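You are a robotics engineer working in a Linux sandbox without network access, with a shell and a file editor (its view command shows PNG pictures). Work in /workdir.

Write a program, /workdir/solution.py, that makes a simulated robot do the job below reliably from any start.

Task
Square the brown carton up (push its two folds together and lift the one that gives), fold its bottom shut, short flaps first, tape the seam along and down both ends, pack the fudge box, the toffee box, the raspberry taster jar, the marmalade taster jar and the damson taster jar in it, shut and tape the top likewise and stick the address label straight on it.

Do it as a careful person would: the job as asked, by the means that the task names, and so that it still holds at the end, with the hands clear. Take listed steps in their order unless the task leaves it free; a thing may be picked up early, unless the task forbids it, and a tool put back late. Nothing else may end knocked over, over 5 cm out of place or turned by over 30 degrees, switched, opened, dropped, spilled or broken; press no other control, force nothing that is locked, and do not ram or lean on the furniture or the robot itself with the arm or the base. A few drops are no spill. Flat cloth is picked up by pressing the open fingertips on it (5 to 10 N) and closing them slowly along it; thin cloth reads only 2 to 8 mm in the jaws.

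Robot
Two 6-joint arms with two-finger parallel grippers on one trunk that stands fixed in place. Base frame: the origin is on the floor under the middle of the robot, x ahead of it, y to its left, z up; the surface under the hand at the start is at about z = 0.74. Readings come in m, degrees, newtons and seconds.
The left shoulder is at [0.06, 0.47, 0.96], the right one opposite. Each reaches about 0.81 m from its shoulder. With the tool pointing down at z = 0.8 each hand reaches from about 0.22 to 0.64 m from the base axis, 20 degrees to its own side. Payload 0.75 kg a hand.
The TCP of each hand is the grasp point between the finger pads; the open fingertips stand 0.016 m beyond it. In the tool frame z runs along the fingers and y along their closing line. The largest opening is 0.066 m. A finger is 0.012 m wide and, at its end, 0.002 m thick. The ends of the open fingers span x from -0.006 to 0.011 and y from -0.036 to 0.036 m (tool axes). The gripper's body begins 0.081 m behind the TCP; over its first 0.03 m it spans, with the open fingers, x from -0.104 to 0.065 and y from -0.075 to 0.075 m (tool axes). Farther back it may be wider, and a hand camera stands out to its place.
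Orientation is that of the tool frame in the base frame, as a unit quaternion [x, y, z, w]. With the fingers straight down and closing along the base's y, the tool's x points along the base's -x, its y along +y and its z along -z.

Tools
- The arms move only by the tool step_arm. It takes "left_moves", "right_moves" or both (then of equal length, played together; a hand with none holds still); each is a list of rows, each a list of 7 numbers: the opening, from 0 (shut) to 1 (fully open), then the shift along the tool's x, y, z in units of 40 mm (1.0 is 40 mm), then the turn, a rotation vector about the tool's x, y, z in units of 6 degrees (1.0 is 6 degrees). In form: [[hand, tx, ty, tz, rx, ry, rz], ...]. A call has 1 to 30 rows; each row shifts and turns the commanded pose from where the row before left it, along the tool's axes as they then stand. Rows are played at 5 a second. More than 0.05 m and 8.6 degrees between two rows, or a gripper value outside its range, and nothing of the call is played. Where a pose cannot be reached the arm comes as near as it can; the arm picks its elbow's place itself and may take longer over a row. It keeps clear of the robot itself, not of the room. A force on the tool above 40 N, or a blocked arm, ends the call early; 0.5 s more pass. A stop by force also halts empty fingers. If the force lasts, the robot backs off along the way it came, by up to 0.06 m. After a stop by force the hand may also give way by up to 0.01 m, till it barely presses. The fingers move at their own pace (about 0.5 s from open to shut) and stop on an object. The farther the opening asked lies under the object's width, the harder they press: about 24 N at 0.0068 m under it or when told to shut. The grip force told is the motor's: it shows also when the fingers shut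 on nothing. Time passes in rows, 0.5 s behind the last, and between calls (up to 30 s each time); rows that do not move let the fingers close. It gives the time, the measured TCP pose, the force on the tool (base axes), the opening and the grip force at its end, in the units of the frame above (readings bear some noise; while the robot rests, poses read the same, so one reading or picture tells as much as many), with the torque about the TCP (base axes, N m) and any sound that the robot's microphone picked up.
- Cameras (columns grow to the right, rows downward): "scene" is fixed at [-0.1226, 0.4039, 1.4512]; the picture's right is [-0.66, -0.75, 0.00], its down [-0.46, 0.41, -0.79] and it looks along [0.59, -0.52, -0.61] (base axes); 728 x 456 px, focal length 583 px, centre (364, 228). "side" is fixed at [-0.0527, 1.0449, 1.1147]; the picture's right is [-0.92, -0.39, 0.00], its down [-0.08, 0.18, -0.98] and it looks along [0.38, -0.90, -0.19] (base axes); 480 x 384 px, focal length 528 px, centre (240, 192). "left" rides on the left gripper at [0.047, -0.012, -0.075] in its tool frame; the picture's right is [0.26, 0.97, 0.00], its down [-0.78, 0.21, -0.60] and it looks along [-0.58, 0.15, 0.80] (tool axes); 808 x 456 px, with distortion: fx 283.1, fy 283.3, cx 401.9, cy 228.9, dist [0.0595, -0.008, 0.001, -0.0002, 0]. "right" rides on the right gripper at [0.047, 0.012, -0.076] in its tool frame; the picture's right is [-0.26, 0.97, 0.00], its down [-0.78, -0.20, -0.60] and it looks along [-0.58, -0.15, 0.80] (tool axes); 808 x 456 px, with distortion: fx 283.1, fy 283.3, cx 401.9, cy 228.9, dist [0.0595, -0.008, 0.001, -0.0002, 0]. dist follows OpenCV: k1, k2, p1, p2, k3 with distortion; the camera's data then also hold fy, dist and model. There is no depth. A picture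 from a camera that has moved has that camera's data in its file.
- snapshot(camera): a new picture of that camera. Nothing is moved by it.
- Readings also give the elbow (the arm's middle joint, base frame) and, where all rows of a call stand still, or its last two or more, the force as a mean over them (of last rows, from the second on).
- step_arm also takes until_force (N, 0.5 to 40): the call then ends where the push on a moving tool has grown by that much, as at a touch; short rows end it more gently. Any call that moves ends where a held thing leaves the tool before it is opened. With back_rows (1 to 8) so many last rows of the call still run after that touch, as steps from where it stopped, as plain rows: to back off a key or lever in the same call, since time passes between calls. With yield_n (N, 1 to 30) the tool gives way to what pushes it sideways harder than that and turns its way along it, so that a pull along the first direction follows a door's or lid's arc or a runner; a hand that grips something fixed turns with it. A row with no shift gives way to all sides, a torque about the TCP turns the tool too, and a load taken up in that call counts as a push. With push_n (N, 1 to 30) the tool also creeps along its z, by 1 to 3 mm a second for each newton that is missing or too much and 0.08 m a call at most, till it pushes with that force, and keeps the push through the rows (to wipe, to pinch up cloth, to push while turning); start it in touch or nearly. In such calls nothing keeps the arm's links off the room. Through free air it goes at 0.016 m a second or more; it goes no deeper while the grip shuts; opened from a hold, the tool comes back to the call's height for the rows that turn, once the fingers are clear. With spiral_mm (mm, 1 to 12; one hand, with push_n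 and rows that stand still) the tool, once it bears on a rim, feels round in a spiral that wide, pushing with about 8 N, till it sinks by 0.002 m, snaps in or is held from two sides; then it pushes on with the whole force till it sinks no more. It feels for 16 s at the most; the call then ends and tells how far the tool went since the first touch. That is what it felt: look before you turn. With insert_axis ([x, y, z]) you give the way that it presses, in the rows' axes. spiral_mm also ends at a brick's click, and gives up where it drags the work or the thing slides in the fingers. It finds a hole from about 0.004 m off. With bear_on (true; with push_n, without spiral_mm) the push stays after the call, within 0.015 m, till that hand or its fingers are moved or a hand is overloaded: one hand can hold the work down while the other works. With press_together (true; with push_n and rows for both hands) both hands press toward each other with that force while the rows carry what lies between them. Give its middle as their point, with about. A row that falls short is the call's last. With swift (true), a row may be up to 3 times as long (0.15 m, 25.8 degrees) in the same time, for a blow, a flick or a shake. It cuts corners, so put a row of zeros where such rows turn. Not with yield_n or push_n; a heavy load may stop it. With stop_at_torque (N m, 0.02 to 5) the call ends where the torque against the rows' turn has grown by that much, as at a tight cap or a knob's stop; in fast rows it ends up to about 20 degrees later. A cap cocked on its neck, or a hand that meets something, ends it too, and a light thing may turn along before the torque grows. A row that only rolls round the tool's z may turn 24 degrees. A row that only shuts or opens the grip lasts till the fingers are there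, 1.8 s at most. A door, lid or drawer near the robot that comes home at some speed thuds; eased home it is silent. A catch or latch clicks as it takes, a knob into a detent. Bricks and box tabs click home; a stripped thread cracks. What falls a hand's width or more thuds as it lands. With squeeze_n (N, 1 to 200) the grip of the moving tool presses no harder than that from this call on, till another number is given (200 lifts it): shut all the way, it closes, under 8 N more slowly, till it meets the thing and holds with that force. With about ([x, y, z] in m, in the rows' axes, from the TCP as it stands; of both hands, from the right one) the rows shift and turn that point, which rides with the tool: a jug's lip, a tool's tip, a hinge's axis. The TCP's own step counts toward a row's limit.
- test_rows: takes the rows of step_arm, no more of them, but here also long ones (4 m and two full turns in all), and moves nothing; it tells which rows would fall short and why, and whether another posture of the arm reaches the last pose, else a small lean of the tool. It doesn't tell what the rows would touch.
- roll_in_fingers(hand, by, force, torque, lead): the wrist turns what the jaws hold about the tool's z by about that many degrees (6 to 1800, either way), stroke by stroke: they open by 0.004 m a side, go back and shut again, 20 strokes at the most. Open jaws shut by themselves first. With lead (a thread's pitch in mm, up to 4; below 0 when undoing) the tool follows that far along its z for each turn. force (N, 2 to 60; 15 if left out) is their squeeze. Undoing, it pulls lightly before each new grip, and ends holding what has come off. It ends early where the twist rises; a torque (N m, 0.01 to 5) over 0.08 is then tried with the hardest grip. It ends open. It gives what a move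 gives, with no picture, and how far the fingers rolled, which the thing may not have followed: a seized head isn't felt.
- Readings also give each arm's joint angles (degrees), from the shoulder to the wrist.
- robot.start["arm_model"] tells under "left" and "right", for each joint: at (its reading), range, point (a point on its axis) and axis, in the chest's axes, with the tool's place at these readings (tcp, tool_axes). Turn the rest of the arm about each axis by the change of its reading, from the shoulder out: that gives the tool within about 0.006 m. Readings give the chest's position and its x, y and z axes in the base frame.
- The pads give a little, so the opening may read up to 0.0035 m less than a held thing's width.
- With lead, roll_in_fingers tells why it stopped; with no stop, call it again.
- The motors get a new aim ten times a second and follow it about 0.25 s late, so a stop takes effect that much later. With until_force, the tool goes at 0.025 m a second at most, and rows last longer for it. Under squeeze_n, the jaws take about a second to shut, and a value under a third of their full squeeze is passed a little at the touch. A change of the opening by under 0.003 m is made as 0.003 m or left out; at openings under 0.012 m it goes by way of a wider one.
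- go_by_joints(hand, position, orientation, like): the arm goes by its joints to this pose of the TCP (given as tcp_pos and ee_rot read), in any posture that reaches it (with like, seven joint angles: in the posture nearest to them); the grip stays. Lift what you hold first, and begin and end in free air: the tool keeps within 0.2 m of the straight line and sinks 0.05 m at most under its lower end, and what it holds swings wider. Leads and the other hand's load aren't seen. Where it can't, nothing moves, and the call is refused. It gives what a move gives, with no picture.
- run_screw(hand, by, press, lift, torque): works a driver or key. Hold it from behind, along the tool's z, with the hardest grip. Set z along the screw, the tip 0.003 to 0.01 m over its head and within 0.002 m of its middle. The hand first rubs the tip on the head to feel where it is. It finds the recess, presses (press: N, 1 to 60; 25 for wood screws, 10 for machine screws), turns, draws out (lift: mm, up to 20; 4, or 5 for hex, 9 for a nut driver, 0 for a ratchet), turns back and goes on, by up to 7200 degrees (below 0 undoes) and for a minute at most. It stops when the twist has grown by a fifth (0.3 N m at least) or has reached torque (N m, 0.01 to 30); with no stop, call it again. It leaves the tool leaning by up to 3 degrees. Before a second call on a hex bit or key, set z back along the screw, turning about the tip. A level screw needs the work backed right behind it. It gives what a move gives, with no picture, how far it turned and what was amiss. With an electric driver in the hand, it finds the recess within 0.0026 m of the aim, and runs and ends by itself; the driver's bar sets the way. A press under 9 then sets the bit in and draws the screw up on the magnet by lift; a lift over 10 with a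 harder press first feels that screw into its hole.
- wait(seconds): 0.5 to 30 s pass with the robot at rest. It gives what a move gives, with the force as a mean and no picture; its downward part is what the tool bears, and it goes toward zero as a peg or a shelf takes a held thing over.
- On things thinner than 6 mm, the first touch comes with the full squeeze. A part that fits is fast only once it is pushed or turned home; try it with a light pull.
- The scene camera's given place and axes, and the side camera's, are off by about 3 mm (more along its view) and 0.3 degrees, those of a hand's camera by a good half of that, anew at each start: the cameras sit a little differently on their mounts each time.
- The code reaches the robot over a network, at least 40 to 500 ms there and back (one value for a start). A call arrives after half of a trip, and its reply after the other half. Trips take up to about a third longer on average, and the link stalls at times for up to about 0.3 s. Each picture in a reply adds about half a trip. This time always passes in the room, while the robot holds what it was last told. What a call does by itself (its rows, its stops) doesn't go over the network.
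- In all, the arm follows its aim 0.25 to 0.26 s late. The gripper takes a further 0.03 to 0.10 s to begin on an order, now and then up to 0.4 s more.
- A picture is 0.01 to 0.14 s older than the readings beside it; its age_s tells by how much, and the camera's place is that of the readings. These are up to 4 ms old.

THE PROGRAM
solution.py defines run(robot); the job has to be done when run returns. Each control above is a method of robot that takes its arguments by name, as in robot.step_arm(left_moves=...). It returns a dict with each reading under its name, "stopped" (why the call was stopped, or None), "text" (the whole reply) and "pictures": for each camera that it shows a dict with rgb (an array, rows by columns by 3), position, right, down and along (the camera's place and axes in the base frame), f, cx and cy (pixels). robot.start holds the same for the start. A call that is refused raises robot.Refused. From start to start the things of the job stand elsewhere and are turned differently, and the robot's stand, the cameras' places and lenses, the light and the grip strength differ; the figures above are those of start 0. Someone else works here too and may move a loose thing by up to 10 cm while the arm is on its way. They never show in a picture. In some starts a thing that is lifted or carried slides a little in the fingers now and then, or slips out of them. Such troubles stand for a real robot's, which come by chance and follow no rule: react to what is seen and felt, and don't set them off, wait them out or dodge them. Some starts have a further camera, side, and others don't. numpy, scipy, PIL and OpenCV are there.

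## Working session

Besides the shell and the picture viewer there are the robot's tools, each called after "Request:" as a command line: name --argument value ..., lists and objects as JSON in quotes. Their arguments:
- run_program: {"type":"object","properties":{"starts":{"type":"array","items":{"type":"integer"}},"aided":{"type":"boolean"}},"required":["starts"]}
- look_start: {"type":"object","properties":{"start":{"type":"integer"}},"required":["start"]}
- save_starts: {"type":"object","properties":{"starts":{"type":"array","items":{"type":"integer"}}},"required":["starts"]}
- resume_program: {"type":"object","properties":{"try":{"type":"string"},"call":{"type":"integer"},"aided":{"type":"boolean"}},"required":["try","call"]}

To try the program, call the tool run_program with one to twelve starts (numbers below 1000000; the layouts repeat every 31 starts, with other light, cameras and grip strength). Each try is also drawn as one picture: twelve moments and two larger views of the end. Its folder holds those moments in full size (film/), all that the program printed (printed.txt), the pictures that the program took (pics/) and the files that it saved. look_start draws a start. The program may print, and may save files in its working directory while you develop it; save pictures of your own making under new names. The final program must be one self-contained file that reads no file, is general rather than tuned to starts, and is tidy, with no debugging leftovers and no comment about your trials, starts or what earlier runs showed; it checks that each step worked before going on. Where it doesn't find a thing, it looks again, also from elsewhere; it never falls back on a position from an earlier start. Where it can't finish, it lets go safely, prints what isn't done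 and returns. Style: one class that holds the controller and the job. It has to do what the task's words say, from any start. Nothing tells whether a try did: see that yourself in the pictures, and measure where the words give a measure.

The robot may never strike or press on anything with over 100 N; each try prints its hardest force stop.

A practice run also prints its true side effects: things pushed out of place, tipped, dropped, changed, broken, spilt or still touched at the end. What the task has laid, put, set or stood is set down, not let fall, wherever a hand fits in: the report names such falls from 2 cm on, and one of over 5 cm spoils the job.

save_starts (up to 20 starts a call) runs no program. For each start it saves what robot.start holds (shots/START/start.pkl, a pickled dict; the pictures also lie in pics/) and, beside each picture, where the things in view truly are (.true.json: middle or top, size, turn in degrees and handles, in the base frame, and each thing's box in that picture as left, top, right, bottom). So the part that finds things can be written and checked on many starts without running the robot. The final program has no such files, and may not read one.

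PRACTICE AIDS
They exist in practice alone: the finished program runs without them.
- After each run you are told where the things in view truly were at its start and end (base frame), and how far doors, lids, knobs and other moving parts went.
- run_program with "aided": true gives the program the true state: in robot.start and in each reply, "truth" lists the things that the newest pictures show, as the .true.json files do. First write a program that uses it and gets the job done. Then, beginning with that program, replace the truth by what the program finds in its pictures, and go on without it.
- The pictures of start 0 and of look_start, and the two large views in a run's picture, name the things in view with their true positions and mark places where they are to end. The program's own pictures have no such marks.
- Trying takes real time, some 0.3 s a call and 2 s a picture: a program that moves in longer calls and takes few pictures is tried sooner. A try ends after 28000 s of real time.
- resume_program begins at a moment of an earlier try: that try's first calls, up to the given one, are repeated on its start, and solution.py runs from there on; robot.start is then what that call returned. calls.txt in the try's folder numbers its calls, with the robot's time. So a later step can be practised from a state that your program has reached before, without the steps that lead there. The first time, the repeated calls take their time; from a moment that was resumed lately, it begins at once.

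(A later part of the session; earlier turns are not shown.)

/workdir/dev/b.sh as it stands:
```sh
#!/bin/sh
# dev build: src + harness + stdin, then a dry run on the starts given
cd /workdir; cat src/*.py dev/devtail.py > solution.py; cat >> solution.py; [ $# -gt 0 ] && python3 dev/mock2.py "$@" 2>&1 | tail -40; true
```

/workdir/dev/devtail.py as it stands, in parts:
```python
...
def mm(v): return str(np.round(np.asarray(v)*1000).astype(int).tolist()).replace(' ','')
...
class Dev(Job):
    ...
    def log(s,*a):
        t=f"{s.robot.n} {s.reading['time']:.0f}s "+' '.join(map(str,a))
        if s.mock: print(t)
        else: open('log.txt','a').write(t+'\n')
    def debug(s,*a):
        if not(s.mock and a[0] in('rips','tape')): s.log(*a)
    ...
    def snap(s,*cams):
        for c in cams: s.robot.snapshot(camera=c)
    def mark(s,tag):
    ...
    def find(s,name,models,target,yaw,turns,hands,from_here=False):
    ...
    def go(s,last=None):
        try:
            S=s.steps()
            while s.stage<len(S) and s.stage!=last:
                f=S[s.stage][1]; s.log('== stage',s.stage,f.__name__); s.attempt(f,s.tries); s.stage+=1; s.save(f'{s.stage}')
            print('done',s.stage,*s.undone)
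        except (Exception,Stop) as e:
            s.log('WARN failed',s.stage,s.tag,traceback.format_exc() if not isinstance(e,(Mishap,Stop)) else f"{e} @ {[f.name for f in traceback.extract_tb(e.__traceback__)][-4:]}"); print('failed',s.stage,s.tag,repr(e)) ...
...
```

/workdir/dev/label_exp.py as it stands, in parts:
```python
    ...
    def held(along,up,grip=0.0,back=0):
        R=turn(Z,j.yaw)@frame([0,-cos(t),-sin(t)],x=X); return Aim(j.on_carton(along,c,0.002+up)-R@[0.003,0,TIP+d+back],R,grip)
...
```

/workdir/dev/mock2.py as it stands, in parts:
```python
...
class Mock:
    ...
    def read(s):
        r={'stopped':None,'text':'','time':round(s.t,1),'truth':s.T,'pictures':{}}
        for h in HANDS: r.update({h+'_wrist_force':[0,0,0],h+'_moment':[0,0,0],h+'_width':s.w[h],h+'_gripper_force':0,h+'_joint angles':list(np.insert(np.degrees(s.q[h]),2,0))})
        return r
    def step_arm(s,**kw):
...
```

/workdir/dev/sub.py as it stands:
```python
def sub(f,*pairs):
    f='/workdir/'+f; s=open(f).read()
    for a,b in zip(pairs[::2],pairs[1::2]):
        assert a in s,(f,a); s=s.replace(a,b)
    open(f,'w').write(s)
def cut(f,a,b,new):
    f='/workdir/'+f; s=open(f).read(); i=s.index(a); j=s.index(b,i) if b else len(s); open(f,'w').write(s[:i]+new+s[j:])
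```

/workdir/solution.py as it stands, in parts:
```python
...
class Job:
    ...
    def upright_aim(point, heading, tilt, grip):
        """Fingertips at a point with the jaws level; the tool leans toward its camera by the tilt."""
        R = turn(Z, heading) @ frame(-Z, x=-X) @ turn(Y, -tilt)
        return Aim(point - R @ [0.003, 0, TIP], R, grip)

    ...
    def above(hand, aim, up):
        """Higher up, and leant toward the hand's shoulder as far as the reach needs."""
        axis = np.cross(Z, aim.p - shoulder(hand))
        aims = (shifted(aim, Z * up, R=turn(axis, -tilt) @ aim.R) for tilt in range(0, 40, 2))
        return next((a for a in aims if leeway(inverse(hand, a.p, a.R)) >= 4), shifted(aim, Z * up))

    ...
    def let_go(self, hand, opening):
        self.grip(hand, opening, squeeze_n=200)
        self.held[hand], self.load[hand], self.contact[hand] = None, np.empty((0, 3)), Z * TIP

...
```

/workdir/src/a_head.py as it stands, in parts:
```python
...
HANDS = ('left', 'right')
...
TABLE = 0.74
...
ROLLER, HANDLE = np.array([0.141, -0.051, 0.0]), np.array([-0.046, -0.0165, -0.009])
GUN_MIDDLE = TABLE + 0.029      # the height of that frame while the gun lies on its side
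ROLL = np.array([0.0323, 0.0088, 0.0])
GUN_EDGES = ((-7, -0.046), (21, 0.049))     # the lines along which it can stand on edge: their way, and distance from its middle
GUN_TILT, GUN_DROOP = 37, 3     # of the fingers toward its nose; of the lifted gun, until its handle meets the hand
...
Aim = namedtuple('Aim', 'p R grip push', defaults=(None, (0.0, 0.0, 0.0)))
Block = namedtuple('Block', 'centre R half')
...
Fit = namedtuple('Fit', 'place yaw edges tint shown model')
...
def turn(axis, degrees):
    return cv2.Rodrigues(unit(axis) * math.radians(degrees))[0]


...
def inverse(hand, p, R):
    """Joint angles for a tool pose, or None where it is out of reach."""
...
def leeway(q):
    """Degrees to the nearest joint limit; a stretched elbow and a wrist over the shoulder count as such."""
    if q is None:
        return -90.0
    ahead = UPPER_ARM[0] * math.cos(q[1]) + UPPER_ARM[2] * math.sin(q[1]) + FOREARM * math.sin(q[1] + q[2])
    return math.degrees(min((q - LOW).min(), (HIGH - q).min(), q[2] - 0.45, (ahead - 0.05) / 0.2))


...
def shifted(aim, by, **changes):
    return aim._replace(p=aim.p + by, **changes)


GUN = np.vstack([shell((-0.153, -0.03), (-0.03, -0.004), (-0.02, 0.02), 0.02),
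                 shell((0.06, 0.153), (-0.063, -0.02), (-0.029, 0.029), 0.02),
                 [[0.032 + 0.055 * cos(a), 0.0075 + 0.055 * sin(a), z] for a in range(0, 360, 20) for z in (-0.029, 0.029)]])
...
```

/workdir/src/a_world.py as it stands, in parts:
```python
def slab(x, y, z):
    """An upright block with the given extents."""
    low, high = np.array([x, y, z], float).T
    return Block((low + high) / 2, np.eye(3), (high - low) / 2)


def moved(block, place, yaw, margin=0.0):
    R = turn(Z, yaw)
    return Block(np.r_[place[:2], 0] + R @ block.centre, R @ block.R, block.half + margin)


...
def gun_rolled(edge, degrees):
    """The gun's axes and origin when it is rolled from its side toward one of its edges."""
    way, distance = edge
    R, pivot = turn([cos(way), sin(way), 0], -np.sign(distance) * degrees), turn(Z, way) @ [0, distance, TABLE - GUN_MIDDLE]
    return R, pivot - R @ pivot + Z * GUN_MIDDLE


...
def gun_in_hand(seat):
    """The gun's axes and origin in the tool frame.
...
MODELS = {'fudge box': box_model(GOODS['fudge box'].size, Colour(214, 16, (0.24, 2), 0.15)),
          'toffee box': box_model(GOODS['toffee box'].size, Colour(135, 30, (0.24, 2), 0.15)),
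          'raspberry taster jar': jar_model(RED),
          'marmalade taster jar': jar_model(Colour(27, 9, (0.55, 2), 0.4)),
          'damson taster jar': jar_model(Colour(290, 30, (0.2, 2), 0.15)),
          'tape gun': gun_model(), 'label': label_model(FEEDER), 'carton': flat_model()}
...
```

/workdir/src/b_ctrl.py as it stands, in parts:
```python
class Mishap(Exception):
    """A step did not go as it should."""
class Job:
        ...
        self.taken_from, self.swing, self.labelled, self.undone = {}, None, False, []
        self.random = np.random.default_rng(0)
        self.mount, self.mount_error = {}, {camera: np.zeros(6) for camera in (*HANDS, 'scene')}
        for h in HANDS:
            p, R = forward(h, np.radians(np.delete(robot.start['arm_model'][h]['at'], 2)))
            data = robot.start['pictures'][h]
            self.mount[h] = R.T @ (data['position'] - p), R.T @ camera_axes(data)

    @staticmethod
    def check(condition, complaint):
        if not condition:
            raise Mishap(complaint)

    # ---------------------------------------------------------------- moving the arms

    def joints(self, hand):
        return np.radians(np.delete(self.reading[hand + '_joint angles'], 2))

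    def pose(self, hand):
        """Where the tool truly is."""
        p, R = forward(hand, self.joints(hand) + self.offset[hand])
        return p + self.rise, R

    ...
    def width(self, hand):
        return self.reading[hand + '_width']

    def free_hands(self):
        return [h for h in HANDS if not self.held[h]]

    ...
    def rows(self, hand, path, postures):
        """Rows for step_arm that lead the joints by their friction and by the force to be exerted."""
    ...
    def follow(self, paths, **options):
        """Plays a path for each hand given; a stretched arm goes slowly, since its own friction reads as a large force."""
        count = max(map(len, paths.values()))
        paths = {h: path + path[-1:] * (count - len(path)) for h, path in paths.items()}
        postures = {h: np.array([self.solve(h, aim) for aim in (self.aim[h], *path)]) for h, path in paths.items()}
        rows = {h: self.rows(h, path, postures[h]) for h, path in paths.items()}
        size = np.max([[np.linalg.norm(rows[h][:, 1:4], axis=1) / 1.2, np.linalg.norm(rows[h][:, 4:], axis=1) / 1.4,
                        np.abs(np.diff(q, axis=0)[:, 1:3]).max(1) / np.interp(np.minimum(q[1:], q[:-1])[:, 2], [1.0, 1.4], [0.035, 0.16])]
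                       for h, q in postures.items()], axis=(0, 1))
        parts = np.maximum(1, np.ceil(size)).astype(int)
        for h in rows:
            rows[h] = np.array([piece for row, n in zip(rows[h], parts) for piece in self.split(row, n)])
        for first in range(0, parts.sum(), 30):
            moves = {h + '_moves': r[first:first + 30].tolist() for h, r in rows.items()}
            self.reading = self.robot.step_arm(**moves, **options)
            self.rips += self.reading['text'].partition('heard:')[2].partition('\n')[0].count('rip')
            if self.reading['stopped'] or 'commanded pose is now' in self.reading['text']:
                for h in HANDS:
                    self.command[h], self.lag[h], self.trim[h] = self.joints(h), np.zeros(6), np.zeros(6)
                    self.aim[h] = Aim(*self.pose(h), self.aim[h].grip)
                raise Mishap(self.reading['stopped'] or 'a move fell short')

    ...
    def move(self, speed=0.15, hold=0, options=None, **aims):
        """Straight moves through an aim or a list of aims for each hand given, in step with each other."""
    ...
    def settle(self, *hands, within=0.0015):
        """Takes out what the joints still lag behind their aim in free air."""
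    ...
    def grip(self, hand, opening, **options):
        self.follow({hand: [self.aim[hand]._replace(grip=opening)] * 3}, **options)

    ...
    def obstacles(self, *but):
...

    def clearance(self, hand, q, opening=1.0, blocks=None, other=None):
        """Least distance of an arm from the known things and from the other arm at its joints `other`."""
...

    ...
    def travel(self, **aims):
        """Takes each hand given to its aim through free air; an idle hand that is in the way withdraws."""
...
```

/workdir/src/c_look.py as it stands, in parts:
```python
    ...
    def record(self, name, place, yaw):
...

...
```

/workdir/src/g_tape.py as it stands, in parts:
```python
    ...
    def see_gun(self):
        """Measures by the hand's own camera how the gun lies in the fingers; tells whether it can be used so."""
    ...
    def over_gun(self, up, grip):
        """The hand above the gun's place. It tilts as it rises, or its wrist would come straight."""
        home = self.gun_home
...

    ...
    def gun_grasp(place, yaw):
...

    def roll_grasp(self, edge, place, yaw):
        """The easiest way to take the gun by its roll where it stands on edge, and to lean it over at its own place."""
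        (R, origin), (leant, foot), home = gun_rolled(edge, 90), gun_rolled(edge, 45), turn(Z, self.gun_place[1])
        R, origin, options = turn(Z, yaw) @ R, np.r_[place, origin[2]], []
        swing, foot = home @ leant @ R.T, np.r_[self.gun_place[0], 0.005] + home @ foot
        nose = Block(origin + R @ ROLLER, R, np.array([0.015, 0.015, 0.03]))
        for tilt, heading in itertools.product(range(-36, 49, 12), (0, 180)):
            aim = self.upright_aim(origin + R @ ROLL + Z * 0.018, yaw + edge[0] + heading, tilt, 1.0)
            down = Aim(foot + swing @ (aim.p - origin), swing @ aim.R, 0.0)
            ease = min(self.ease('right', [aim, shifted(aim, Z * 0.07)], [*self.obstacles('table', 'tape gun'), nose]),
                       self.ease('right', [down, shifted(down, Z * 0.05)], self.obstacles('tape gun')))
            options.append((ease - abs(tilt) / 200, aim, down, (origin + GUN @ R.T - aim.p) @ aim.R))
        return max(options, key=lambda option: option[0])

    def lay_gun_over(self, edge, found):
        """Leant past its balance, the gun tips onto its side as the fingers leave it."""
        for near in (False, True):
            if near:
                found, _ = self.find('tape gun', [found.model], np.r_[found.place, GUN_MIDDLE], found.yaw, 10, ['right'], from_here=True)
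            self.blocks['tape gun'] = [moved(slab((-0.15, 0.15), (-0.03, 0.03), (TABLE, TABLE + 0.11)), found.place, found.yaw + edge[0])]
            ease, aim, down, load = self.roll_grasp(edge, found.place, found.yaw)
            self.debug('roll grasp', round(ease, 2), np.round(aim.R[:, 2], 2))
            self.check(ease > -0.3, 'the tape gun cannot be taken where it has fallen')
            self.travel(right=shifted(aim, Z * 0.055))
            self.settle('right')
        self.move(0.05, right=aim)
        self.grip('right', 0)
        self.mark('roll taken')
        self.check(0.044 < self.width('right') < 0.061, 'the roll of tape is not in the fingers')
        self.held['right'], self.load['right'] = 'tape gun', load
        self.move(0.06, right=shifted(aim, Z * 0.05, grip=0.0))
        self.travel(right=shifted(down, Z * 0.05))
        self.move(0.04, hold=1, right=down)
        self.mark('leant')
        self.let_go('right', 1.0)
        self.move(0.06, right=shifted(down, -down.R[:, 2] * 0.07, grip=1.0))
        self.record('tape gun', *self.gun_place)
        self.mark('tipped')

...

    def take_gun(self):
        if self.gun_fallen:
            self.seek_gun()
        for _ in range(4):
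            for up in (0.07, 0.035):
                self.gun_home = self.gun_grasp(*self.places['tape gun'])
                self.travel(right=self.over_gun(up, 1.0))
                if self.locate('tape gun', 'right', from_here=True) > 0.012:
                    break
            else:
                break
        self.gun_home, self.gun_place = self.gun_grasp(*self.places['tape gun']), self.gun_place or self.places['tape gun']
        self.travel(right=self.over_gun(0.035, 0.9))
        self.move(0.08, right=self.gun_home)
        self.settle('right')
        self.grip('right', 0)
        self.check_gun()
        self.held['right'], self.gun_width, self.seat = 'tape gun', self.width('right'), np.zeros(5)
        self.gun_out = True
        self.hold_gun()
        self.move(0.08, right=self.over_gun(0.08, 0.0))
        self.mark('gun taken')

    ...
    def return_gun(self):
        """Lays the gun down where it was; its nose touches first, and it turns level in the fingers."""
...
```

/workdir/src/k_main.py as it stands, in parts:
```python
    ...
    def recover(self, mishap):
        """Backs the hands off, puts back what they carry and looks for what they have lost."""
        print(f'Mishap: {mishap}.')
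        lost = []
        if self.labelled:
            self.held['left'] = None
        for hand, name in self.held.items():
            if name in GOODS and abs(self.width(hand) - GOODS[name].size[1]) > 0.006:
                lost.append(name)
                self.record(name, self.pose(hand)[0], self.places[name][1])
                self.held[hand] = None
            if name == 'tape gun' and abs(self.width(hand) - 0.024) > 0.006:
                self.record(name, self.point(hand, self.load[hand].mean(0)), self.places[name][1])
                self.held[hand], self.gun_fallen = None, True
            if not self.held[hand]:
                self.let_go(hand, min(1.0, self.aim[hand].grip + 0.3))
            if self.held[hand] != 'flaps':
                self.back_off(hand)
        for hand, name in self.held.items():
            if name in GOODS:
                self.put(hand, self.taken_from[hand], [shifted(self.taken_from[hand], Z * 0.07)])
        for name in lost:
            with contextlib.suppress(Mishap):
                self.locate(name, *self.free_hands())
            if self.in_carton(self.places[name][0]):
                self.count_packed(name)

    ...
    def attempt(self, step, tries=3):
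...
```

```bash
cd /workdir; python3 - <<'E'
exec(open('dev/sub.py').read())
cut('src/b_ctrl.py',"        for first in range(0, parts.sum(), 30):","    @staticmethod\n    def split",'''        replies = ''
        for first in range(0, parts.sum(), 30):
            moves = {h + '_moves': r[first:first + 30].tolist() for h, r in rows.items()}
            self.reading = self.robot.step_arm(**moves, **options)
            self.rips += self.reading['text'].partition('heard:')[2].partition('\\n')[0].count('rip')
            replies += self.reading['text']
            if self.reading['stopped'] or 'commanded pose is now' in replies:
                self.break_off(HANDS, self.reading['stopped'] or 'a move fell short')
        short = [h for h in HANDS if f'{h} hand out of reach' in replies]
        if short:
            self.break_off(short, 'a move fell short')

    def break_off(self, hands, reason):
        """The robot has given up the hands' commands and holds them where they are."""
        for h in hands:
            self.command[h], self.lag[h], self.trim[h] = self.joints(h), np.zeros(6), np.zeros(6)
            self.aim[h] = Aim(*self.pose(h), self.aim[h].grip)
        raise Mishap(reason)

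''')
cut('src/g_tape.py',"    def roll_grasp(","    def take_gun(",'''    def fallen_grasp(self, edge, place, yaw):
        """The easiest way to take the gun where it has fallen, and to bring it down at its own place.

        It is held by its roll if it stands on an edge, or else by its handle."""
        (R, origin), (leant, foot) = (gun_rolled(edge or GUN_EDGES[0], degrees * bool(edge)) for degrees in (90, 45))
        R, origin, home, options = turn(Z, yaw) @ R, np.r_[place, origin[2]], turn(Z, self.gun_place[1]), []
        swing, foot = home @ leant @ R.T, np.r_[self.gun_place[0], 0.005] + home @ foot
        tips = origin + (R @ ROLL + Z * 0.018 if edge else R @ HANDLE - Z * 0.012)
        blocks = [*self.obstacles('table', 'tape gun'), Block(origin + R @ ROLLER, R, np.array([0.015, 0.015, 0.03]))]
        for tilt, heading in itertools.product(range(-36, 37, 12), (0, 180)):
            aim = self.upright_aim(tips, yaw + (edge[0] if edge else 0) + heading, tilt, 1.0)
            down = Aim(foot + swing @ (aim.p - origin), swing @ aim.R, 0.0)
            lean = aim.R[:, 2] @ R[:, 0]
            up = 0.05 if edge else 0.17 - 0.15 * lean
            ease = min(self.ease('right', [a, shifted(a, Z * 0.06), self.above('right', a, up)], blocks) for a in (aim, down))
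            options.append((ease + (-abs(tilt) / 200 if edge else lean), aim, down, up, (origin + GUN @ R.T - aim.p) @ aim.R))
        return max(options, key=lambda option: option[0])

    def fetch_gun(self, edge, found):
        """Brings the fallen gun to its place. Leant past its balance, it tips onto its side as the fingers leave it."""
        for near in (False, True):
            if near:
                found, _ = self.find('tape gun', [found.model], np.r_[found.place, GUN_MIDDLE], found.yaw, 10, ['right'], from_here=True)
            if edge:
                self.blocks['tape gun'] = [moved(slab((-0.15, 0.15), (-0.03, 0.03), (TABLE, TABLE + 0.11)), found.place, found.yaw + edge[0])]
            ease, aim, down, up, load = self.fallen_grasp(edge, found.place, found.yaw)
            self.debug('fallen grasp', edge, round(ease, 2), np.round(aim.R[:, 2], 2), round(up, 2))
            self.check(ease > -0.3, 'the tape gun cannot be taken where it has fallen')
            self.travel(right=shifted(aim, Z * 0.06))
            self.settle('right')
        self.move(0.05, right=aim)
        self.grip('right', 0)
        self.mark('fallen gun taken')
        self.check(abs(self.width('right') - (0.052 if edge else 0.022)) < 0.008, 'the tape gun is not in the fingers')
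        self.held['right'], self.load['right'] = 'fallen gun', load
        del self.blocks['tape gun']
        self.move(0.06, right=self.above('right', self.aim['right'], up))
        self.travel(right=self.above('right', down, up))
        self.move(0.04, hold=1, right=down)
        self.mark('leant')
        self.let_go('right', 1.0)
        self.record('tape gun', *self.gun_place)
        self.move(0.06, right=shifted(down, -down.R[:, 2] * 0.07, grip=1.0))
        self.mark('tipped')

    def seek_gun(self):
        """Finds the fallen gun, and sees to it that it lies where it can be taken for use."""
        models = [MODELS['tape gun'], *map(edgeways_model, GUN_EDGES)]
        for _ in range(3):
            found, _ = self.find('tape gun', models, np.r_[self.places['tape gun'][0], GUN_MIDDLE], 0, 180, self.free_hands())
            self.record('tape gun', found.place, found.yaw)
            edge = next(edge for edge, model in zip((None, *GUN_EDGES), models) if model is found.model)
            if not edge and self.ease('right', [self.gun_grasp(found.place, found.yaw)], self.obstacles('table', 'tape gun')) > 0:
                self.gun_fallen = False
                return
            self.fetch_gun(edge, found)
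        raise Mishap('the tape gun does not stay on its side')

''')
sub('src/g_tape.py',"""'fallen gun', load
        del self.blocks['tape gun']
""","""'tape gun', load
""")
sub('src/k_main.py',"if name == 'tape gun' and abs(self.width(hand) - 0.024) > 0.006:","if name == 'tape gun' and (self.gun_fallen or abs(self.width(hand) - 0.024) > 0.006):")
E
cat > dev/drop.py <<'E'
def run(robot):
    d=Dev(robot); d.cams={'*':('scene',)}; d.budget=14
    d.go(1)
    def truth(tag):
        if d.mock: return
        d.snap('scene','right'); t=d.robot.fresh.get('red tape gun'); d.log('TRUE',tag,t and (mm(t['centre']),round(t['yaw']),t['tilt']),'home',mm(d.gun_place[0]),round(d.gun_place[1]))
    try:
        for k,(roll,x,y,yaw) in enumerate([(88,0.47,-0.33,25),(-88,0.47,-0.39,-30),(0,0.32,-0.41,0),(88,0.46,-0.35,40),(-88,0.46,-0.39,-40)]):
            if d.mock:
                if not d.gun_place: d.take_gun(); d.let_go('right',1); d.move(right=d.over_gun(0.1,1))
                e=GUN_EDGES[roll<0] if roll else None; d.fetch_gun(e,Fit(np.array([x,y]),yaw,1,1,1,None)); continue
            d.attempt(d.take_gun); d.see_gun(); A,oo=gun_in_hand(d.seat)
            if not roll:
                d.gun_fallen=True; d.held['right']=None; home=d.gun_place; d.held['right']='tape gun'; d.gun_fallen=False; d.return_gun()
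                d.gun_place=(np.array([x,y]),yaw); d.fetch_gun(None,Fit(*d.places['tape gun'],1,1,1,MODELS['tape gun'])); d.gun_place=home; truth('moved')
                d.gun_fallen=d.gun_out=True; d.attempt(d.return_gun,2); truth('back'); continue
            e=GUN_EDGES[roll<0]
            for pitch in range(0,50,2):
                G,o=gun_rolled(e,abs(roll)); G=turn(Z,yaw+e[0])@turn(Y,pitch)@turn(Z,-e[0])@G; o=np.array([x,y,TABLE+0.006-(GUN@G.T)[:,2].min()]); R=G@A.T
                a=Aim(o-R@oo,R,0.0); q=inverse('right',a.p,a.R); ld=d.load['right']; d.load['right']=ld[:0]
                ok=leeway(q)>-3 and d.clearance('right',q,1.0,d.obstacles('tape gun'))>0.003; d.load['right']=ld
                if ok: break
            else: d.log('no pose',k); d.return_gun(); continue
            d.log('drop',k,'pitch',pitch)
            try:
                d.travel(right=shifted(a,Z*0.04)); d.move(0.05,right=a); d.grip('right',0.7); d.move(0.24,right=shifted(a,G[:,2]*0.075,grip=0.7))
            except Mishap as m: d.log('harness',m); d.grip('right',1.0)
            truth('dropped')
            d.recover(Mishap('test')); d.attempt(d.return_gun,3); truth('back')
        print('done')
    except (Exception,Stop) as e:
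        d.log('WARN failed',traceback.format_exc()[-400:]); print('failed',repr(e)); truth('end')
E
export OMP_NUM_THREADS=1 OPENBLAS_NUM_THREADS=1; sh dev/b.sh -v 17 < dev/drop.py; python3 - <<'E'
import pickle,numpy as np
L=pickle.load(open('/workdir/dev/layouts.pkl','rb'))
for i in range(31):
    l=L[i]; print(i,np.round(l['tape gun'][0],2),round(l['tape gun'][1]),np.round(l['flat carton'][0],2),end=' | ')
E
```

```text
0 0s == stage 0 study
done 1
9 18s fallen grasp (-7, -0.046) 1.0 [ 0.  0. -1.] 0.05
11 26s fallen grasp (-7, -0.046) 1.0 [ 0.  0. -1.] 0.05
19 40s fallen grasp (21, 0.049) 0.77 [ 0.4  -0.06 -0.91] 0.05
20 47s fallen grasp (21, 0.049) 0.77 [ 0.4  -0.06 -0.91] 0.05
30 75s fallen grasp None 0.79 [-0.21  0.   -0.98] 0.2
31 81s fallen grasp None 0.79 [-0.21  0.   -0.98] 0.2
39 100s fallen grasp (-7, -0.046) 1.0 [ 0.  0. -1.] 0.05
40 102s fallen grasp (-7, -0.046) 1.0 [ 0.  0. -1.] 0.05
48 117s fallen grasp (21, 0.049) 0.68 [ 0.38 -0.13 -0.91] 0.05
49 122s fallen grasp (21, 0.049) 0.68 [ 0.38 -0.13 -0.91] 0.05
done

17 done 150 s carries 0 1//r/tape g-13 1/gun taken/r/tape g-29 1/tipped/r/tape g-29
0 [ 0.44 -0.47] 10 [ 0.42 -0.14] | 1 [ 0.43 -0.38] 0 [ 0.4  -0.07] | 2 [ 0.41 -0.55] 12 [ 0.39 -0.27] | 3 [ 0.44 -0.41] 9 [ 0.45 -0.16] | 4 [ 0.43 -0.45] 11 [ 0.42 -0.14] | 5 [ 0.45 -0.47] 14 [ 0.4  -0.17] | 6 [ 0.44 -0.5 ] 13 [ 0.39 -0.25] | 7 [ 0.43 -0.45] 10 [ 0.39 -0.17] | 8 [ 0.5  -0.43] 1 [ 0.49 -0.18] | 9 [ 0.41 -0.36] 12 [ 0.32 -0.07] | 10 [ 0.42 -0.46] 11 [ 0.43 -0.16] | 11 [ 0.44 -0.45] 17 [ 0.42 -0.16] | 12 [ 0.45 -0.32] 14 [ 0.37 -0.08] | 13 [ 0.43 -0.33] 11 [ 0.36 -0.04] | 14 [ 0.46 -0.43] 7 [ 0.47 -0.17] | 15 [ 0.46 -0.44] 13 [ 0.44 -0.15] | 16 [ 0.41 -0.34] 13 [ 0.33 -0.05] | 17 [ 0.46 -0.35] 11 [ 0.33 -0.06] | 18 [ 0.42 -0.45] 1 [ 0.42 -0.18] | 19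 [ 0.43 -0.45] 10 [ 0.42 -0.14] | 20 [ 0.49 -0.3 ] 7 [0.47 0.01] | 21 [ 0.46 -0.35] 5 [ 0.39 -0.1 ] | 22 [ 0.44 -0.45] 11 [ 0.39 -0.14] | 23 [ 0.48 -0.46] 12 [ 0.38 -0.15] | 24 [ 0.42 -0.45] 8 [ 0.44 -0.17] | 25 [ 0.5  -0.47] 20 [ 0.4  -0.18] | 26 [ 0.45 -0.43] 6 [ 0.42 -0.18] | 27 [ 0.41 -0.55] 14 [ 0.31 -0.19] | 28 [ 0.44 -0.44] 8 [ 0.38 -0.15] | 29 [ 0.44 -0.53] 18 [ 0.38 -0.24] | 30 [ 0.43 -0.45] 10 [ 0.42 -0.14] | 
```

```bash
cd /workdir; python3 - <<'E'
exec(open('dev/sub.py').read())
sub('src/g_tape.py',"""            lean = aim.R[:, 2] @ R[:, 0]
            up = 0.05 if edge else 0.17 - 0.15 * lean
""","""            droop = 0 if edge else GUN_TILT + 10 - math.degrees(math.asin(aim.R[:, 2] @ R[:, 0]))
            hanging = (origin + GUN @ R.T - aim.p) @ turn(R[:, 1], droop).T
            up = max(0.0, TABLE - aim.p[2] - hanging[:, 2].min()) + 0.05
""","""options.append((ease + (-abs(tilt) / 200 if edge else lean), aim, down, up, (origin + GUN @ R.T - aim.p) @ aim.R))""",
"""options.append((min(ease, 0.5) - (droop or abs(tilt)) / 200, aim, down, up, hanging @ aim.R))""",
"It is held by its roll if it stands on an edge, or else by its handle.","It is held by its roll if it stands on an edge; or else by its handle, and then it droops until that meets the hand.",
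"self.check(ease > -0.3, 'the tape gun cannot","self.check(ease > -0.4, 'the tape gun cannot")
sub('dev/drop.py',"d.go(1)","d.go(4)","[(88,0.47,-0.33,25),(-88,0.47,-0.39,-30),(0,0.32,-0.41,0),(88,0.46,-0.35,40),(-88,0.46,-0.39,-40)]):","[(88,0.03,0.04,25),(-88,0.03,0,-30),(0,-0.11,-0.02,0),(88,0.03,0.03,40),(-88,0.05,0,-10)]):\n            x,y=(d.gun_place or d.places['tape gun'])[0]+[x,y]")
E
export OMP_NUM_THREADS=1 OPENBLAS_NUM_THREADS=1; sh dev/b.sh -v 17 8 < dev/drop.py | grep -v "stage\|DBG\|carried" | cut -c1-200
```

```text
107 231s fallen grasp (21, 0.049) 0.44 [ 0.21 -0.03 -0.98] 0.05
108 237s fallen grasp (21, 0.049) 0.44 [ 0.21 -0.03 -0.98] 0.05
118 267s fallen grasp None 0.27 [ 0.  0. -1.] 0.19
119 272s fallen grasp None 0.27 [ 0.  0. -1.] 0.19
127 291s fallen grasp (-7, -0.046) 0.5 [ 0.  0. -1.] 0.06
128 295s fallen grasp (-7, -0.046) 0.5 [ 0.  0. -1.] 0.06
136 310s fallen grasp (21, 0.049) 0.38 [ 0.4   0.08 -0.91] 0.05
137 312s fallen grasp (21, 0.049) 0.38 [ 0.4   0.08 -0.91] 0.05
done

47 88s dragged fud 4 [68,-13] [59,-20]
52 100s dragged tof 4 [67,-25] [61,-32]
done 4
82 181s fallen grasp (-7, -0.046) 0.5 [ 0.  0. -1.] 0.06
84 189s fallen grasp (-7, -0.046) 0.5 [ 0.  0. -1.] 0.06
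92 204s fallen grasp (21, 0.049) 0.38 [ 0.4  -0.06 -0.91] 0.05
94 212s fallen grasp (21, 0.049) 0.38 [ 0.4  -0.06 -0.91] 0.05
104 242s fallen grasp None 0.27 [ 0.  0. -1.] 0.19
105 248s fallen grasp None 0.27 [ 0.  0. -1.] 0.19
113 267s fallen grasp (-7, -0.046) 0.5 [ 0.  0. -1.] 0.06
114 270s fallen grasp (-7, -0.046) 0.5 [ 0.  0. -1.] 0.06
122 285s fallen grasp (21, 0.049) 0.44 [ 0.2   0.04 -0.98] 0.05
123 291s fallen grasp (21, 0.049) 0.44 [ 0.2   0.04 -0.98] 0.05
done
```

Request:
run_program --starts '[203,194]' --aided true

```text
start 203: the program ran to its end; ended at 948 s after 617 calls; force stops 0; side effects: none; picture: runs/084_start203/film.png
truly, at the start (base frame, m): brown carton middle [0.31, 0.013, 0.742], turned -77.0 degrees; fudge box middle [0.564, -0.099, 0.754], turned -116.0 degrees; brown carton inside top [0.267, 0.003, 0.818], turned -77.0 degrees; toffee box middle [0.559, -0.194, 0.757], turned 10.0 degrees; raspberry taster jar middle [0.366, 0.203, 0.761], turned -12.0 degrees; marmalade taster jar middle [0.487, 0.096, 0.761], turned -6.0 degrees; damson taster jar middle [0.497, 0.005, 0.761], turned 1.0 degrees; address label middle [0.582, 0.156, 0.815], turned -84.0 degrees; brown carton left top flap middle [0.386, 0.062, 0.748], turned to 0.0 degrees (shut 90.0, open 0.0); brown carton left wall middle [0.303, 0.043, 0.748], turned to 2.0 degrees (shut 90.0, open 0.0); brown carton front top flap middle [0.397, 0.034, 0.742], turned to 0.0 degrees (shut 90.0, open 0.0); brown carton back wall middle [0.345, -0.132, 0.751], turned to 178.0 degrees (shut 90.0, open 0.0); brown carton back bottom flap middle [0.259, -0.153, 0.751], turned to 0.0 degrees (shut 90.0, open 0.0); brown carton left bottom flap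 middle [0.221, 0.023, 0.748], turned to 0.0 degrees (shut 90.0, open 0.0); brown carton back top flap middle [0.432, -0.112, 0.751], turned to 0.0 degrees (shut 90.0, open 0.0); brown carton front bottom flap middle [0.224, -0.007, 0.742], turned to 0.0 degrees (shut 90.0, open 0.0)
truly, at the end (base frame, m): brown carton middle [0.3, 0.039, 0.866], turned -89.0 degrees; fudge box middle [0.44, 0.619, 0.754], turned 180.0 degrees; brown carton inside top [0.377, 0.041, 0.911], turned -89.0 degrees; toffee box middle [0.559, -0.193, 0.757], turned 11.0 degrees; raspberry taster jar middle [0.356, 0.436, 0.761], turned -12.0 degrees; marmalade taster jar middle [0.557, 0.28, 0.761], turned 69.0 degrees; damson taster jar middle [0.419, 0.504, 0.761], turned 91.0 degrees; address label middle [0.582, 0.156, 0.815], turned -84.0 degrees; brown carton right bottom flap middle [0.379, -0.067, 0.951], turned to -0.0 degrees (shut 90.0, open 0.0); red tape gun middle [0.495, -0.352, 0.767], turned 19.0 degrees; brown carton right wall middle [0.38, -0.067, 0.866], turned to 89.2 degrees (shut 90.0, open 0.0); brown carton right top flap middle [0.379, -0.067, 0.782], turned to 0.0 degrees (shut 90.0, open 0.0); brown carton left bottom flap middle [0.375, 0.147, 0.951], turned to -0.0 degrees (shut 90.0, open 0.0); brown carton back bottom flap middle [0.454, 0.041, 0.955], turned to 0.0 degrees (shut 90.0, open 0.0); brown carton front bottom flap middle [0.3, 0.039, 0.955], turned to 0.0 degrees (shut 90.0, open 0.0); brown carton back wall middle [0.454, 0.041, 0.866], turned to 90.8 degrees (shut 90.0, open 0.0)
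truly, parts that move: brown carton left top flap turns from 90 (shut) to 0 (open) degrees: 0 at the start, 0 to 0 on the way, -0 at the end; brown carton left wall turns from 90 (shut) to 0 (open) degrees: 2 at the start, 2 to 135 on the way, 89.2 at the end; brown carton front top flap turns from 90 (shut) to 0 (open) degrees: 0 at the start, 0 to 0.3 on the way, 0.3 at the end; brown carton back wall turns from 90 (shut) to 0 (open) degrees: 178 at the start, 45 to 178 on the way, 90.8 at the end; brown carton back bottom flap turns from 90 (shut) to 0 (open) degrees: 0 at the start, 0 to 0 on the way, 0 at the end; brown carton left bottom flap turns from 90 (shut) to 0 (open) degrees: 0 at the start, 0 to 0 on the way, -0 at the end; brown carton back top flap turns from 90 (shut) to 0 (open) degrees: 0 at the start, 0 to 0 on the way, -0 at the end; brown carton front bottom flap turns from 90 (shut) to 0 (open) degrees: 0 at the start, 0 to 0 on the way, 0 at the end
done 4
Mishap: test.
Mishap: test.
Mishap: stopped in row 5 (right hand): the held thing left the tool; the commanded pose is now the measured one.
Mishap: test.
Mishap: the tape gun is nowhere to be seen.
Mishap: the tape gun is nowhere to be seen.
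failed Mishap('the tape gun is nowhere to be seen')

start 194: the program ran to its end; ended at 974 s after 620 calls; force stops 0; side effects: none; picture: runs/084_start194/film.png
truly, at the start (base frame, m): brown carton middle [0.491, -0.102, 0.742], turned -88.0 degrees; fudge box middle [0.676, -0.128, 0.754], turned -109.0 degrees; brown carton inside top [0.446, -0.104, 0.818], turned -88.0 degrees; toffee box middle [0.67, -0.25, 0.757], turned 108.0 degrees; raspberry taster jar middle [0.348, 0.057, 0.761], turned -88.0 degrees; marmalade taster jar middle [0.504, 0.062, 0.761], turned -6.0 degrees; damson taster jar middle [0.479, 0.146, 0.761], turned -21.0 degrees; address label middle [0.647, 0.103, 0.815], turned -129.0 degrees; brown carton back bottom flap middle [0.408, -0.255, 0.751], turned to 0.0 degrees (shut 90.0, open 0.0); brown carton back wall middle [0.497, -0.252, 0.751], turned to 178.0 degrees (shut 90.0, open 0.0); red tape gun middle [0.496, -0.434, 0.769], turned 1.0 degrees; brown carton back top flap middle [0.586, -0.248, 0.751], turned to 0.0 degrees (shut 90.0, open 0.0); brown carton front bottom flap middle [0.402, -0.106, 0.742], turned to 0.0 degrees (shut 90.0, open 0.0); brown carton left bottom flap middle [0.405, -0.075, 0.748], turned to 0.0 degrees (shut 90.0, open 0.0); brown carton left wall middle [0.49, -0.072, 0.748], turned to 2.0 degrees (shut 90.0, open 0.0); brown carton front top flap middle [0.58, -0.099, 0.742], turned to 0.0 degrees (shut 90.0, open 0.0)
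truly, at the end (base frame, m): brown carton middle [0.295, 0.0, 0.866], turned -89.0 degrees; fudge box middle [0.592, -0.198, 0.754], turned -111.0 degrees; brown carton inside top [0.371, 0.001, 0.911], turned -89.0 degrees; toffee box middle [0.598, -0.319, 0.757], turned 97.0 degrees; raspberry taster jar middle [0.35, 0.4, 0.761], turned -87.0 degrees; marmalade taster jar middle [0.488, 0.401, 0.761], turned -81.0 degrees; damson taster jar middle [0.546, 0.222, 0.761], turned -156.0 degrees; address label middle [0.647, 0.103, 0.815], turned -129.0 degrees; brown carton left bottom flap middle [0.37, 0.108, 0.951], turned to 0.0 degrees (shut 90.0, open 0.0); red tape gun middle [0.567, -0.439, 0.767], turned 26.0 degrees; brown carton front bottom flap middle [0.295, 0.0, 0.955], turned to 0.0 degrees (shut 90.0, open 0.0); brown carton left wall middle [0.37, 0.108, 0.866], turned to 89.8 degrees (shut 90.0, open 0.0); brown carton right bottom flap middle [0.373, -0.105, 0.951], turned to 0.0 degrees (shut 90.0, open 0.0); brown carton right wall middle [0.373, -0.106, 0.866], turned to 89.8 degrees (shut 90.0, open 0.0); brown carton back bottom flap middle [0.448, 0.002, 0.955], turned to 0.0 degrees (shut 90.0, open 0.0); brown carton right top flap middle [0.373, -0.105, 0.782], turned to 0.0 degrees (shut 90.0, open 0.0)
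truly, parts that move: brown carton back bottom flap turns from 90 (shut) to 0 (open) degrees: 0 at the start, 0 to 0 on the way, 0 at the end; brown carton back wall turns from 90 (shut) to 0 (open) degrees: 178 at the start, 45 to 178 on the way, 90.2 at the end; brown carton back top flap turns from 90 (shut) to 0 (open) degrees: 0 at the start, 0 to 0 on the way, 0 at the end; brown carton front bottom flap turns from 90 (shut) to 0 (open) degrees: 0 at the start, 0 to 0 on the way, 0 at the end; brown carton left bottom flap turns from 90 (shut) to 0 (open) degrees: 0 at the start, 0 to 0 on the way, 0 at the end; brown carton left wall turns from 90 (shut) to 0 (open) degrees: 2 at the start, 2 to 135 on the way, 89.8 at the end; brown carton front top flap turns from 90 (shut) to 0 (open) degrees: 0 at the start, 0 to 0.3 on the way, 0.2 at the end; brown carton left top flap turns from 90 (shut) to 0 (open) degrees: 0 at the start, 0 to 0 on the way, 0 at the end
Mishap: the carton did not open.
done 4
Mishap: test.
Mishap: test.
Mishap: test.
Mishap: the tape gun is nowhere to be seen.
Mishap: the tape gun is nowhere to be seen.
failed Mishap('the tape gun is nowhere to be seen')
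```

```bash
cd /workdir; for s in 203 194; do echo == $s; grep "CK 4" runs/084_start$s/log.txt; sed -n '/CK 4/,$p' runs/084_start$s/log.txt | grep -v "^ \|^$\|Traceback\| seat \|gun taken l\|gun down" | grep -v "find tape gun  moved\[-\?[0-4],-\?[0-4]\] q\[0.[34]" | sed 's/ l\[[^|]* r\[/ r[/; s/|.*//' | cut -c1-150; done
```

```text
== 203
228 345s CK 4
228 345s CK 4
247 375s drop 0 pitch 12
255 400s TRUE dropped ('[495,-364,815]', 23, 119) home [446,-344] 12
255 400s WARN recover gun taken test
265 412s find tape gun  moved[-55,69] q[0.29 0.72 2.2 ] err[1,0] 1.5
300 470s TRUE back ('[447,-342,769]', 9, 0) home [446,-344] 12
318 490s drop 1 pitch 20
324 500s TRUE dropped ('[468,-309,799]', -30, 90) home [446,-344] 12
324 500s WARN recover gun taken test
334 514s WARN find tape gun  moved[-56,-26] q[0.17 0.66 2.1 ] err[4,-3] -21.7
334 514s fallen grasp (21, 0.049) 0.32 [ 0.51 -0.3  -0.81] 0.05
340 523s WARN find tape gun  moved[1,-2] q[0.2  0.99 1.08] err[5,-5] -22.9
340 523s fallen grasp (21, 0.049) 0.32 [ 0.5  -0.31 -0.81] 0.05
351 548s leant r[455,-309,809] b[5,0,5] w53.9 
354 552s tipped r[445,-364,852] b[3,-1,2] 
359 557s find tape gun  moved[-17,-18] q[0.27 0.73 2.36] err[1,1] 0.2
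394 617s TRUE back ('[448,-343,769]', 9, 0) home [446,-344] 12
425 652s find tape gun  moved[6,-4] q[0.36 0.99 1.29] err[1,-2] 0.5
425 652s fallen grasp None 0.27 [ 0.  0. -1.] 0.19
431 662s fallen grasp None 0.27 [ 0.  0. -1.] 0.19
440 681s leant r[290,-377,751] b[3,-3,2] w21.7 
443 685s tipped r[291,-378,822] b[1,-3,1] 
445 685s TRUE moved ('[331,-360,769]', 0, 0) home [446,-344] 12
451 700s fallen grasp None 0.27 [ 0.  0. -1.] 0.19
458 718s fallen grasp None 0.27 [ 0.  0. -1.] 0.19
467 736s leant r[404,-367,750] b[3,-2,3] w21.7 
470 741s tipped r[404,-367,819] b[3,-1,4] 
504 782s find tape gun  moved[5,-1] q[0.36 0.99 1.3 ] err[1,-1] 0.5
506 782s TRUE back ('[449,-344,769]', 10, 0) home [446,-344] 12
520 796s    ! stopped in row 5 (right hand): the held thing left the tool; the commanded pose is now the measured one
530 808s find tape gun  moved[-24,21] q[0.39 1.   1.75] err[2,-1] 0.8
547 830s drop 3 pitch 12
555 856s TRUE dropped ('[515,-368,815]', 37, 121) home [446,-344] 12
555 856s WARN recover gun taken test
575 885s WARN not found tape gun
575 885s WARN recover gun taken the tape gun is nowhere to be seen
595 915s WARN not found tape gun
595 915s WARN recover gun taken the tape gun is nowhere to be seen
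615 943s WARN not found tape gun
615 943s WARN failed ^^^^^^^^^^^^^^^^
<run_path>.Mishap: the tape gun is nowhere to be seen
617 943s TRUE end ('[490,-350,767]', 19, 176) home [446,-344] 12
== 194
225 350s CK 4
225 350s CK 4
243 379s drop 0 pitch 14
249 407s    ! right hand out of reach, approached as far as the arm can: row 1 (row 1: the arm can't take that pose from this posture; short by 0.0 m 
249 409s harness a move fell short
252 410s TRUE dropped ('[525,-385,817]', 10, 114) home [499,-435] 2
252 410s WARN recover gun taken test
262 422s WARN find tape gun  moved[-28,-32] q[0.17 0.41 2.22] err[2,-1] -21.8
262 422s fallen grasp (21, 0.049) -0.33 [ 0.29 -0.51 -0.81] 0.05
270 439s WARN find tape gun  moved[-1,-1] q[0.18 0.58 1.17] err[1,-1] -22.1
270 439s fallen grasp (21, 0.049) -0.33 [ 0.29 -0.51 -0.81] 0.05
282 466s leant r[515,-403,803] b[5,-1,11] w57.6 
285 470s tipped r[495,-455,847] b[2,-2,7] 
290 474s find tape gun  moved[-20,-18] q[0.28 0.77 2.23] err[4,2] -0.5
322 529s find tape gun  moved[8,-8] q[0.3  0.75 1.52] err[5,0] 0.5
324 529s TRUE back ('[502,-442,769]', -3, 0) home [499,-435] 2
341 547s drop 1 pitch 20
347 558s TRUE dropped ('[507,-406,794]', -34, 90) home [499,-435] 2
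347 558s WARN recover gun taken test
357 572s WARN find tape gun  moved[-51,-40] q[0.16 0.35 2.2 ] err[5,-2] -22.8
357 572s fallen grasp (21, 0.049) 0.32 [ 0.47 -0.35 -0.81] 0.05
362 580s WARN find tape gun  moved[-3,1] q[0.15 0.53 1.29] err[2,-1] -22.3
362 580s fallen grasp (21, 0.049) 0.32 [ 0.47 -0.35 -0.81] 0.05
374 606s leant r[515,-404,803] b[5,0,11] w57.6 
377 611s tipped r[495,-456,846] b[2,0,8] 
382 616s find tape gun  moved[-17,-16] q[0.27 0.75 2.21] err[4,1] 0.2
414 676s find tape gun  moved[6,-6] q[0.3  0.75 1.52] err[6,0] 0.2
416 676s TRUE back ('[500,-440,769]', -3, 0) home [499,-435] 2
447 711s find tape gun  moved[8,-6] q[0.31 0.75 1.52] err[5,0] 0.8
447 711s fallen grasp None 0.27 [ 0.  0. -1.] 0.19
455 727s fallen grasp None 0.27 [ 0.  0. -1.] 0.19
466 748s leant r[344,-474,748] b[2,2,5] w22.0 
469 752s tipped r[346,-473,820] b[0,1,3] 
471 752s TRUE moved ('[384,-457,769]', 1, 0) home [499,-435] 2
476 757s find tape gun  moved[-3,-2] q[0.29 0.72 1.61] err[2,0] -0.5
476 757s fallen grasp None 0.27 [ 0.  0. -1.] 0.19
483 767s fallen grasp None 0.27 [ 0.  0. -1.] 0.19
492 785s leant r[455,-455,746] b[2,2,7] w22.0 
495 790s tipped r[456,-453,817] b[1,0,6] 
500 794s find tape gun  moved[-3,0] q[0.26 0.56 2.25] err[3,1] 0.5
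529 833s find tape gun  moved[6,-6] q[0.3  0.75 1.49] err[5,0] 1.0
531 833s TRUE back ('[500,-440,769]', -4, 0) home [499,-435] 2
549 851s drop 3 pitch 12
558 880s TRUE dropped ('[567,-441,767]', 26, 176) home [499,-435] 2
558 880s WARN recover gun taken test
578 910s WARN not found tape gun
578 910s WARN recover gun taken the tape gun is nowhere to be seen
598 940s WARN not found tape gun
598 940s WARN recover gun taken the tape gun is nowhere to be seen
618 968s WARN not found tape gun
618 968s WARN failed ^^^^^^^^^^^^^^^^
<run_path>.Mishap: the tape gun is nowhere to be seen
620 968s TRUE end ('[567,-441,767]', 26, 176) home [499,-435] 2
```

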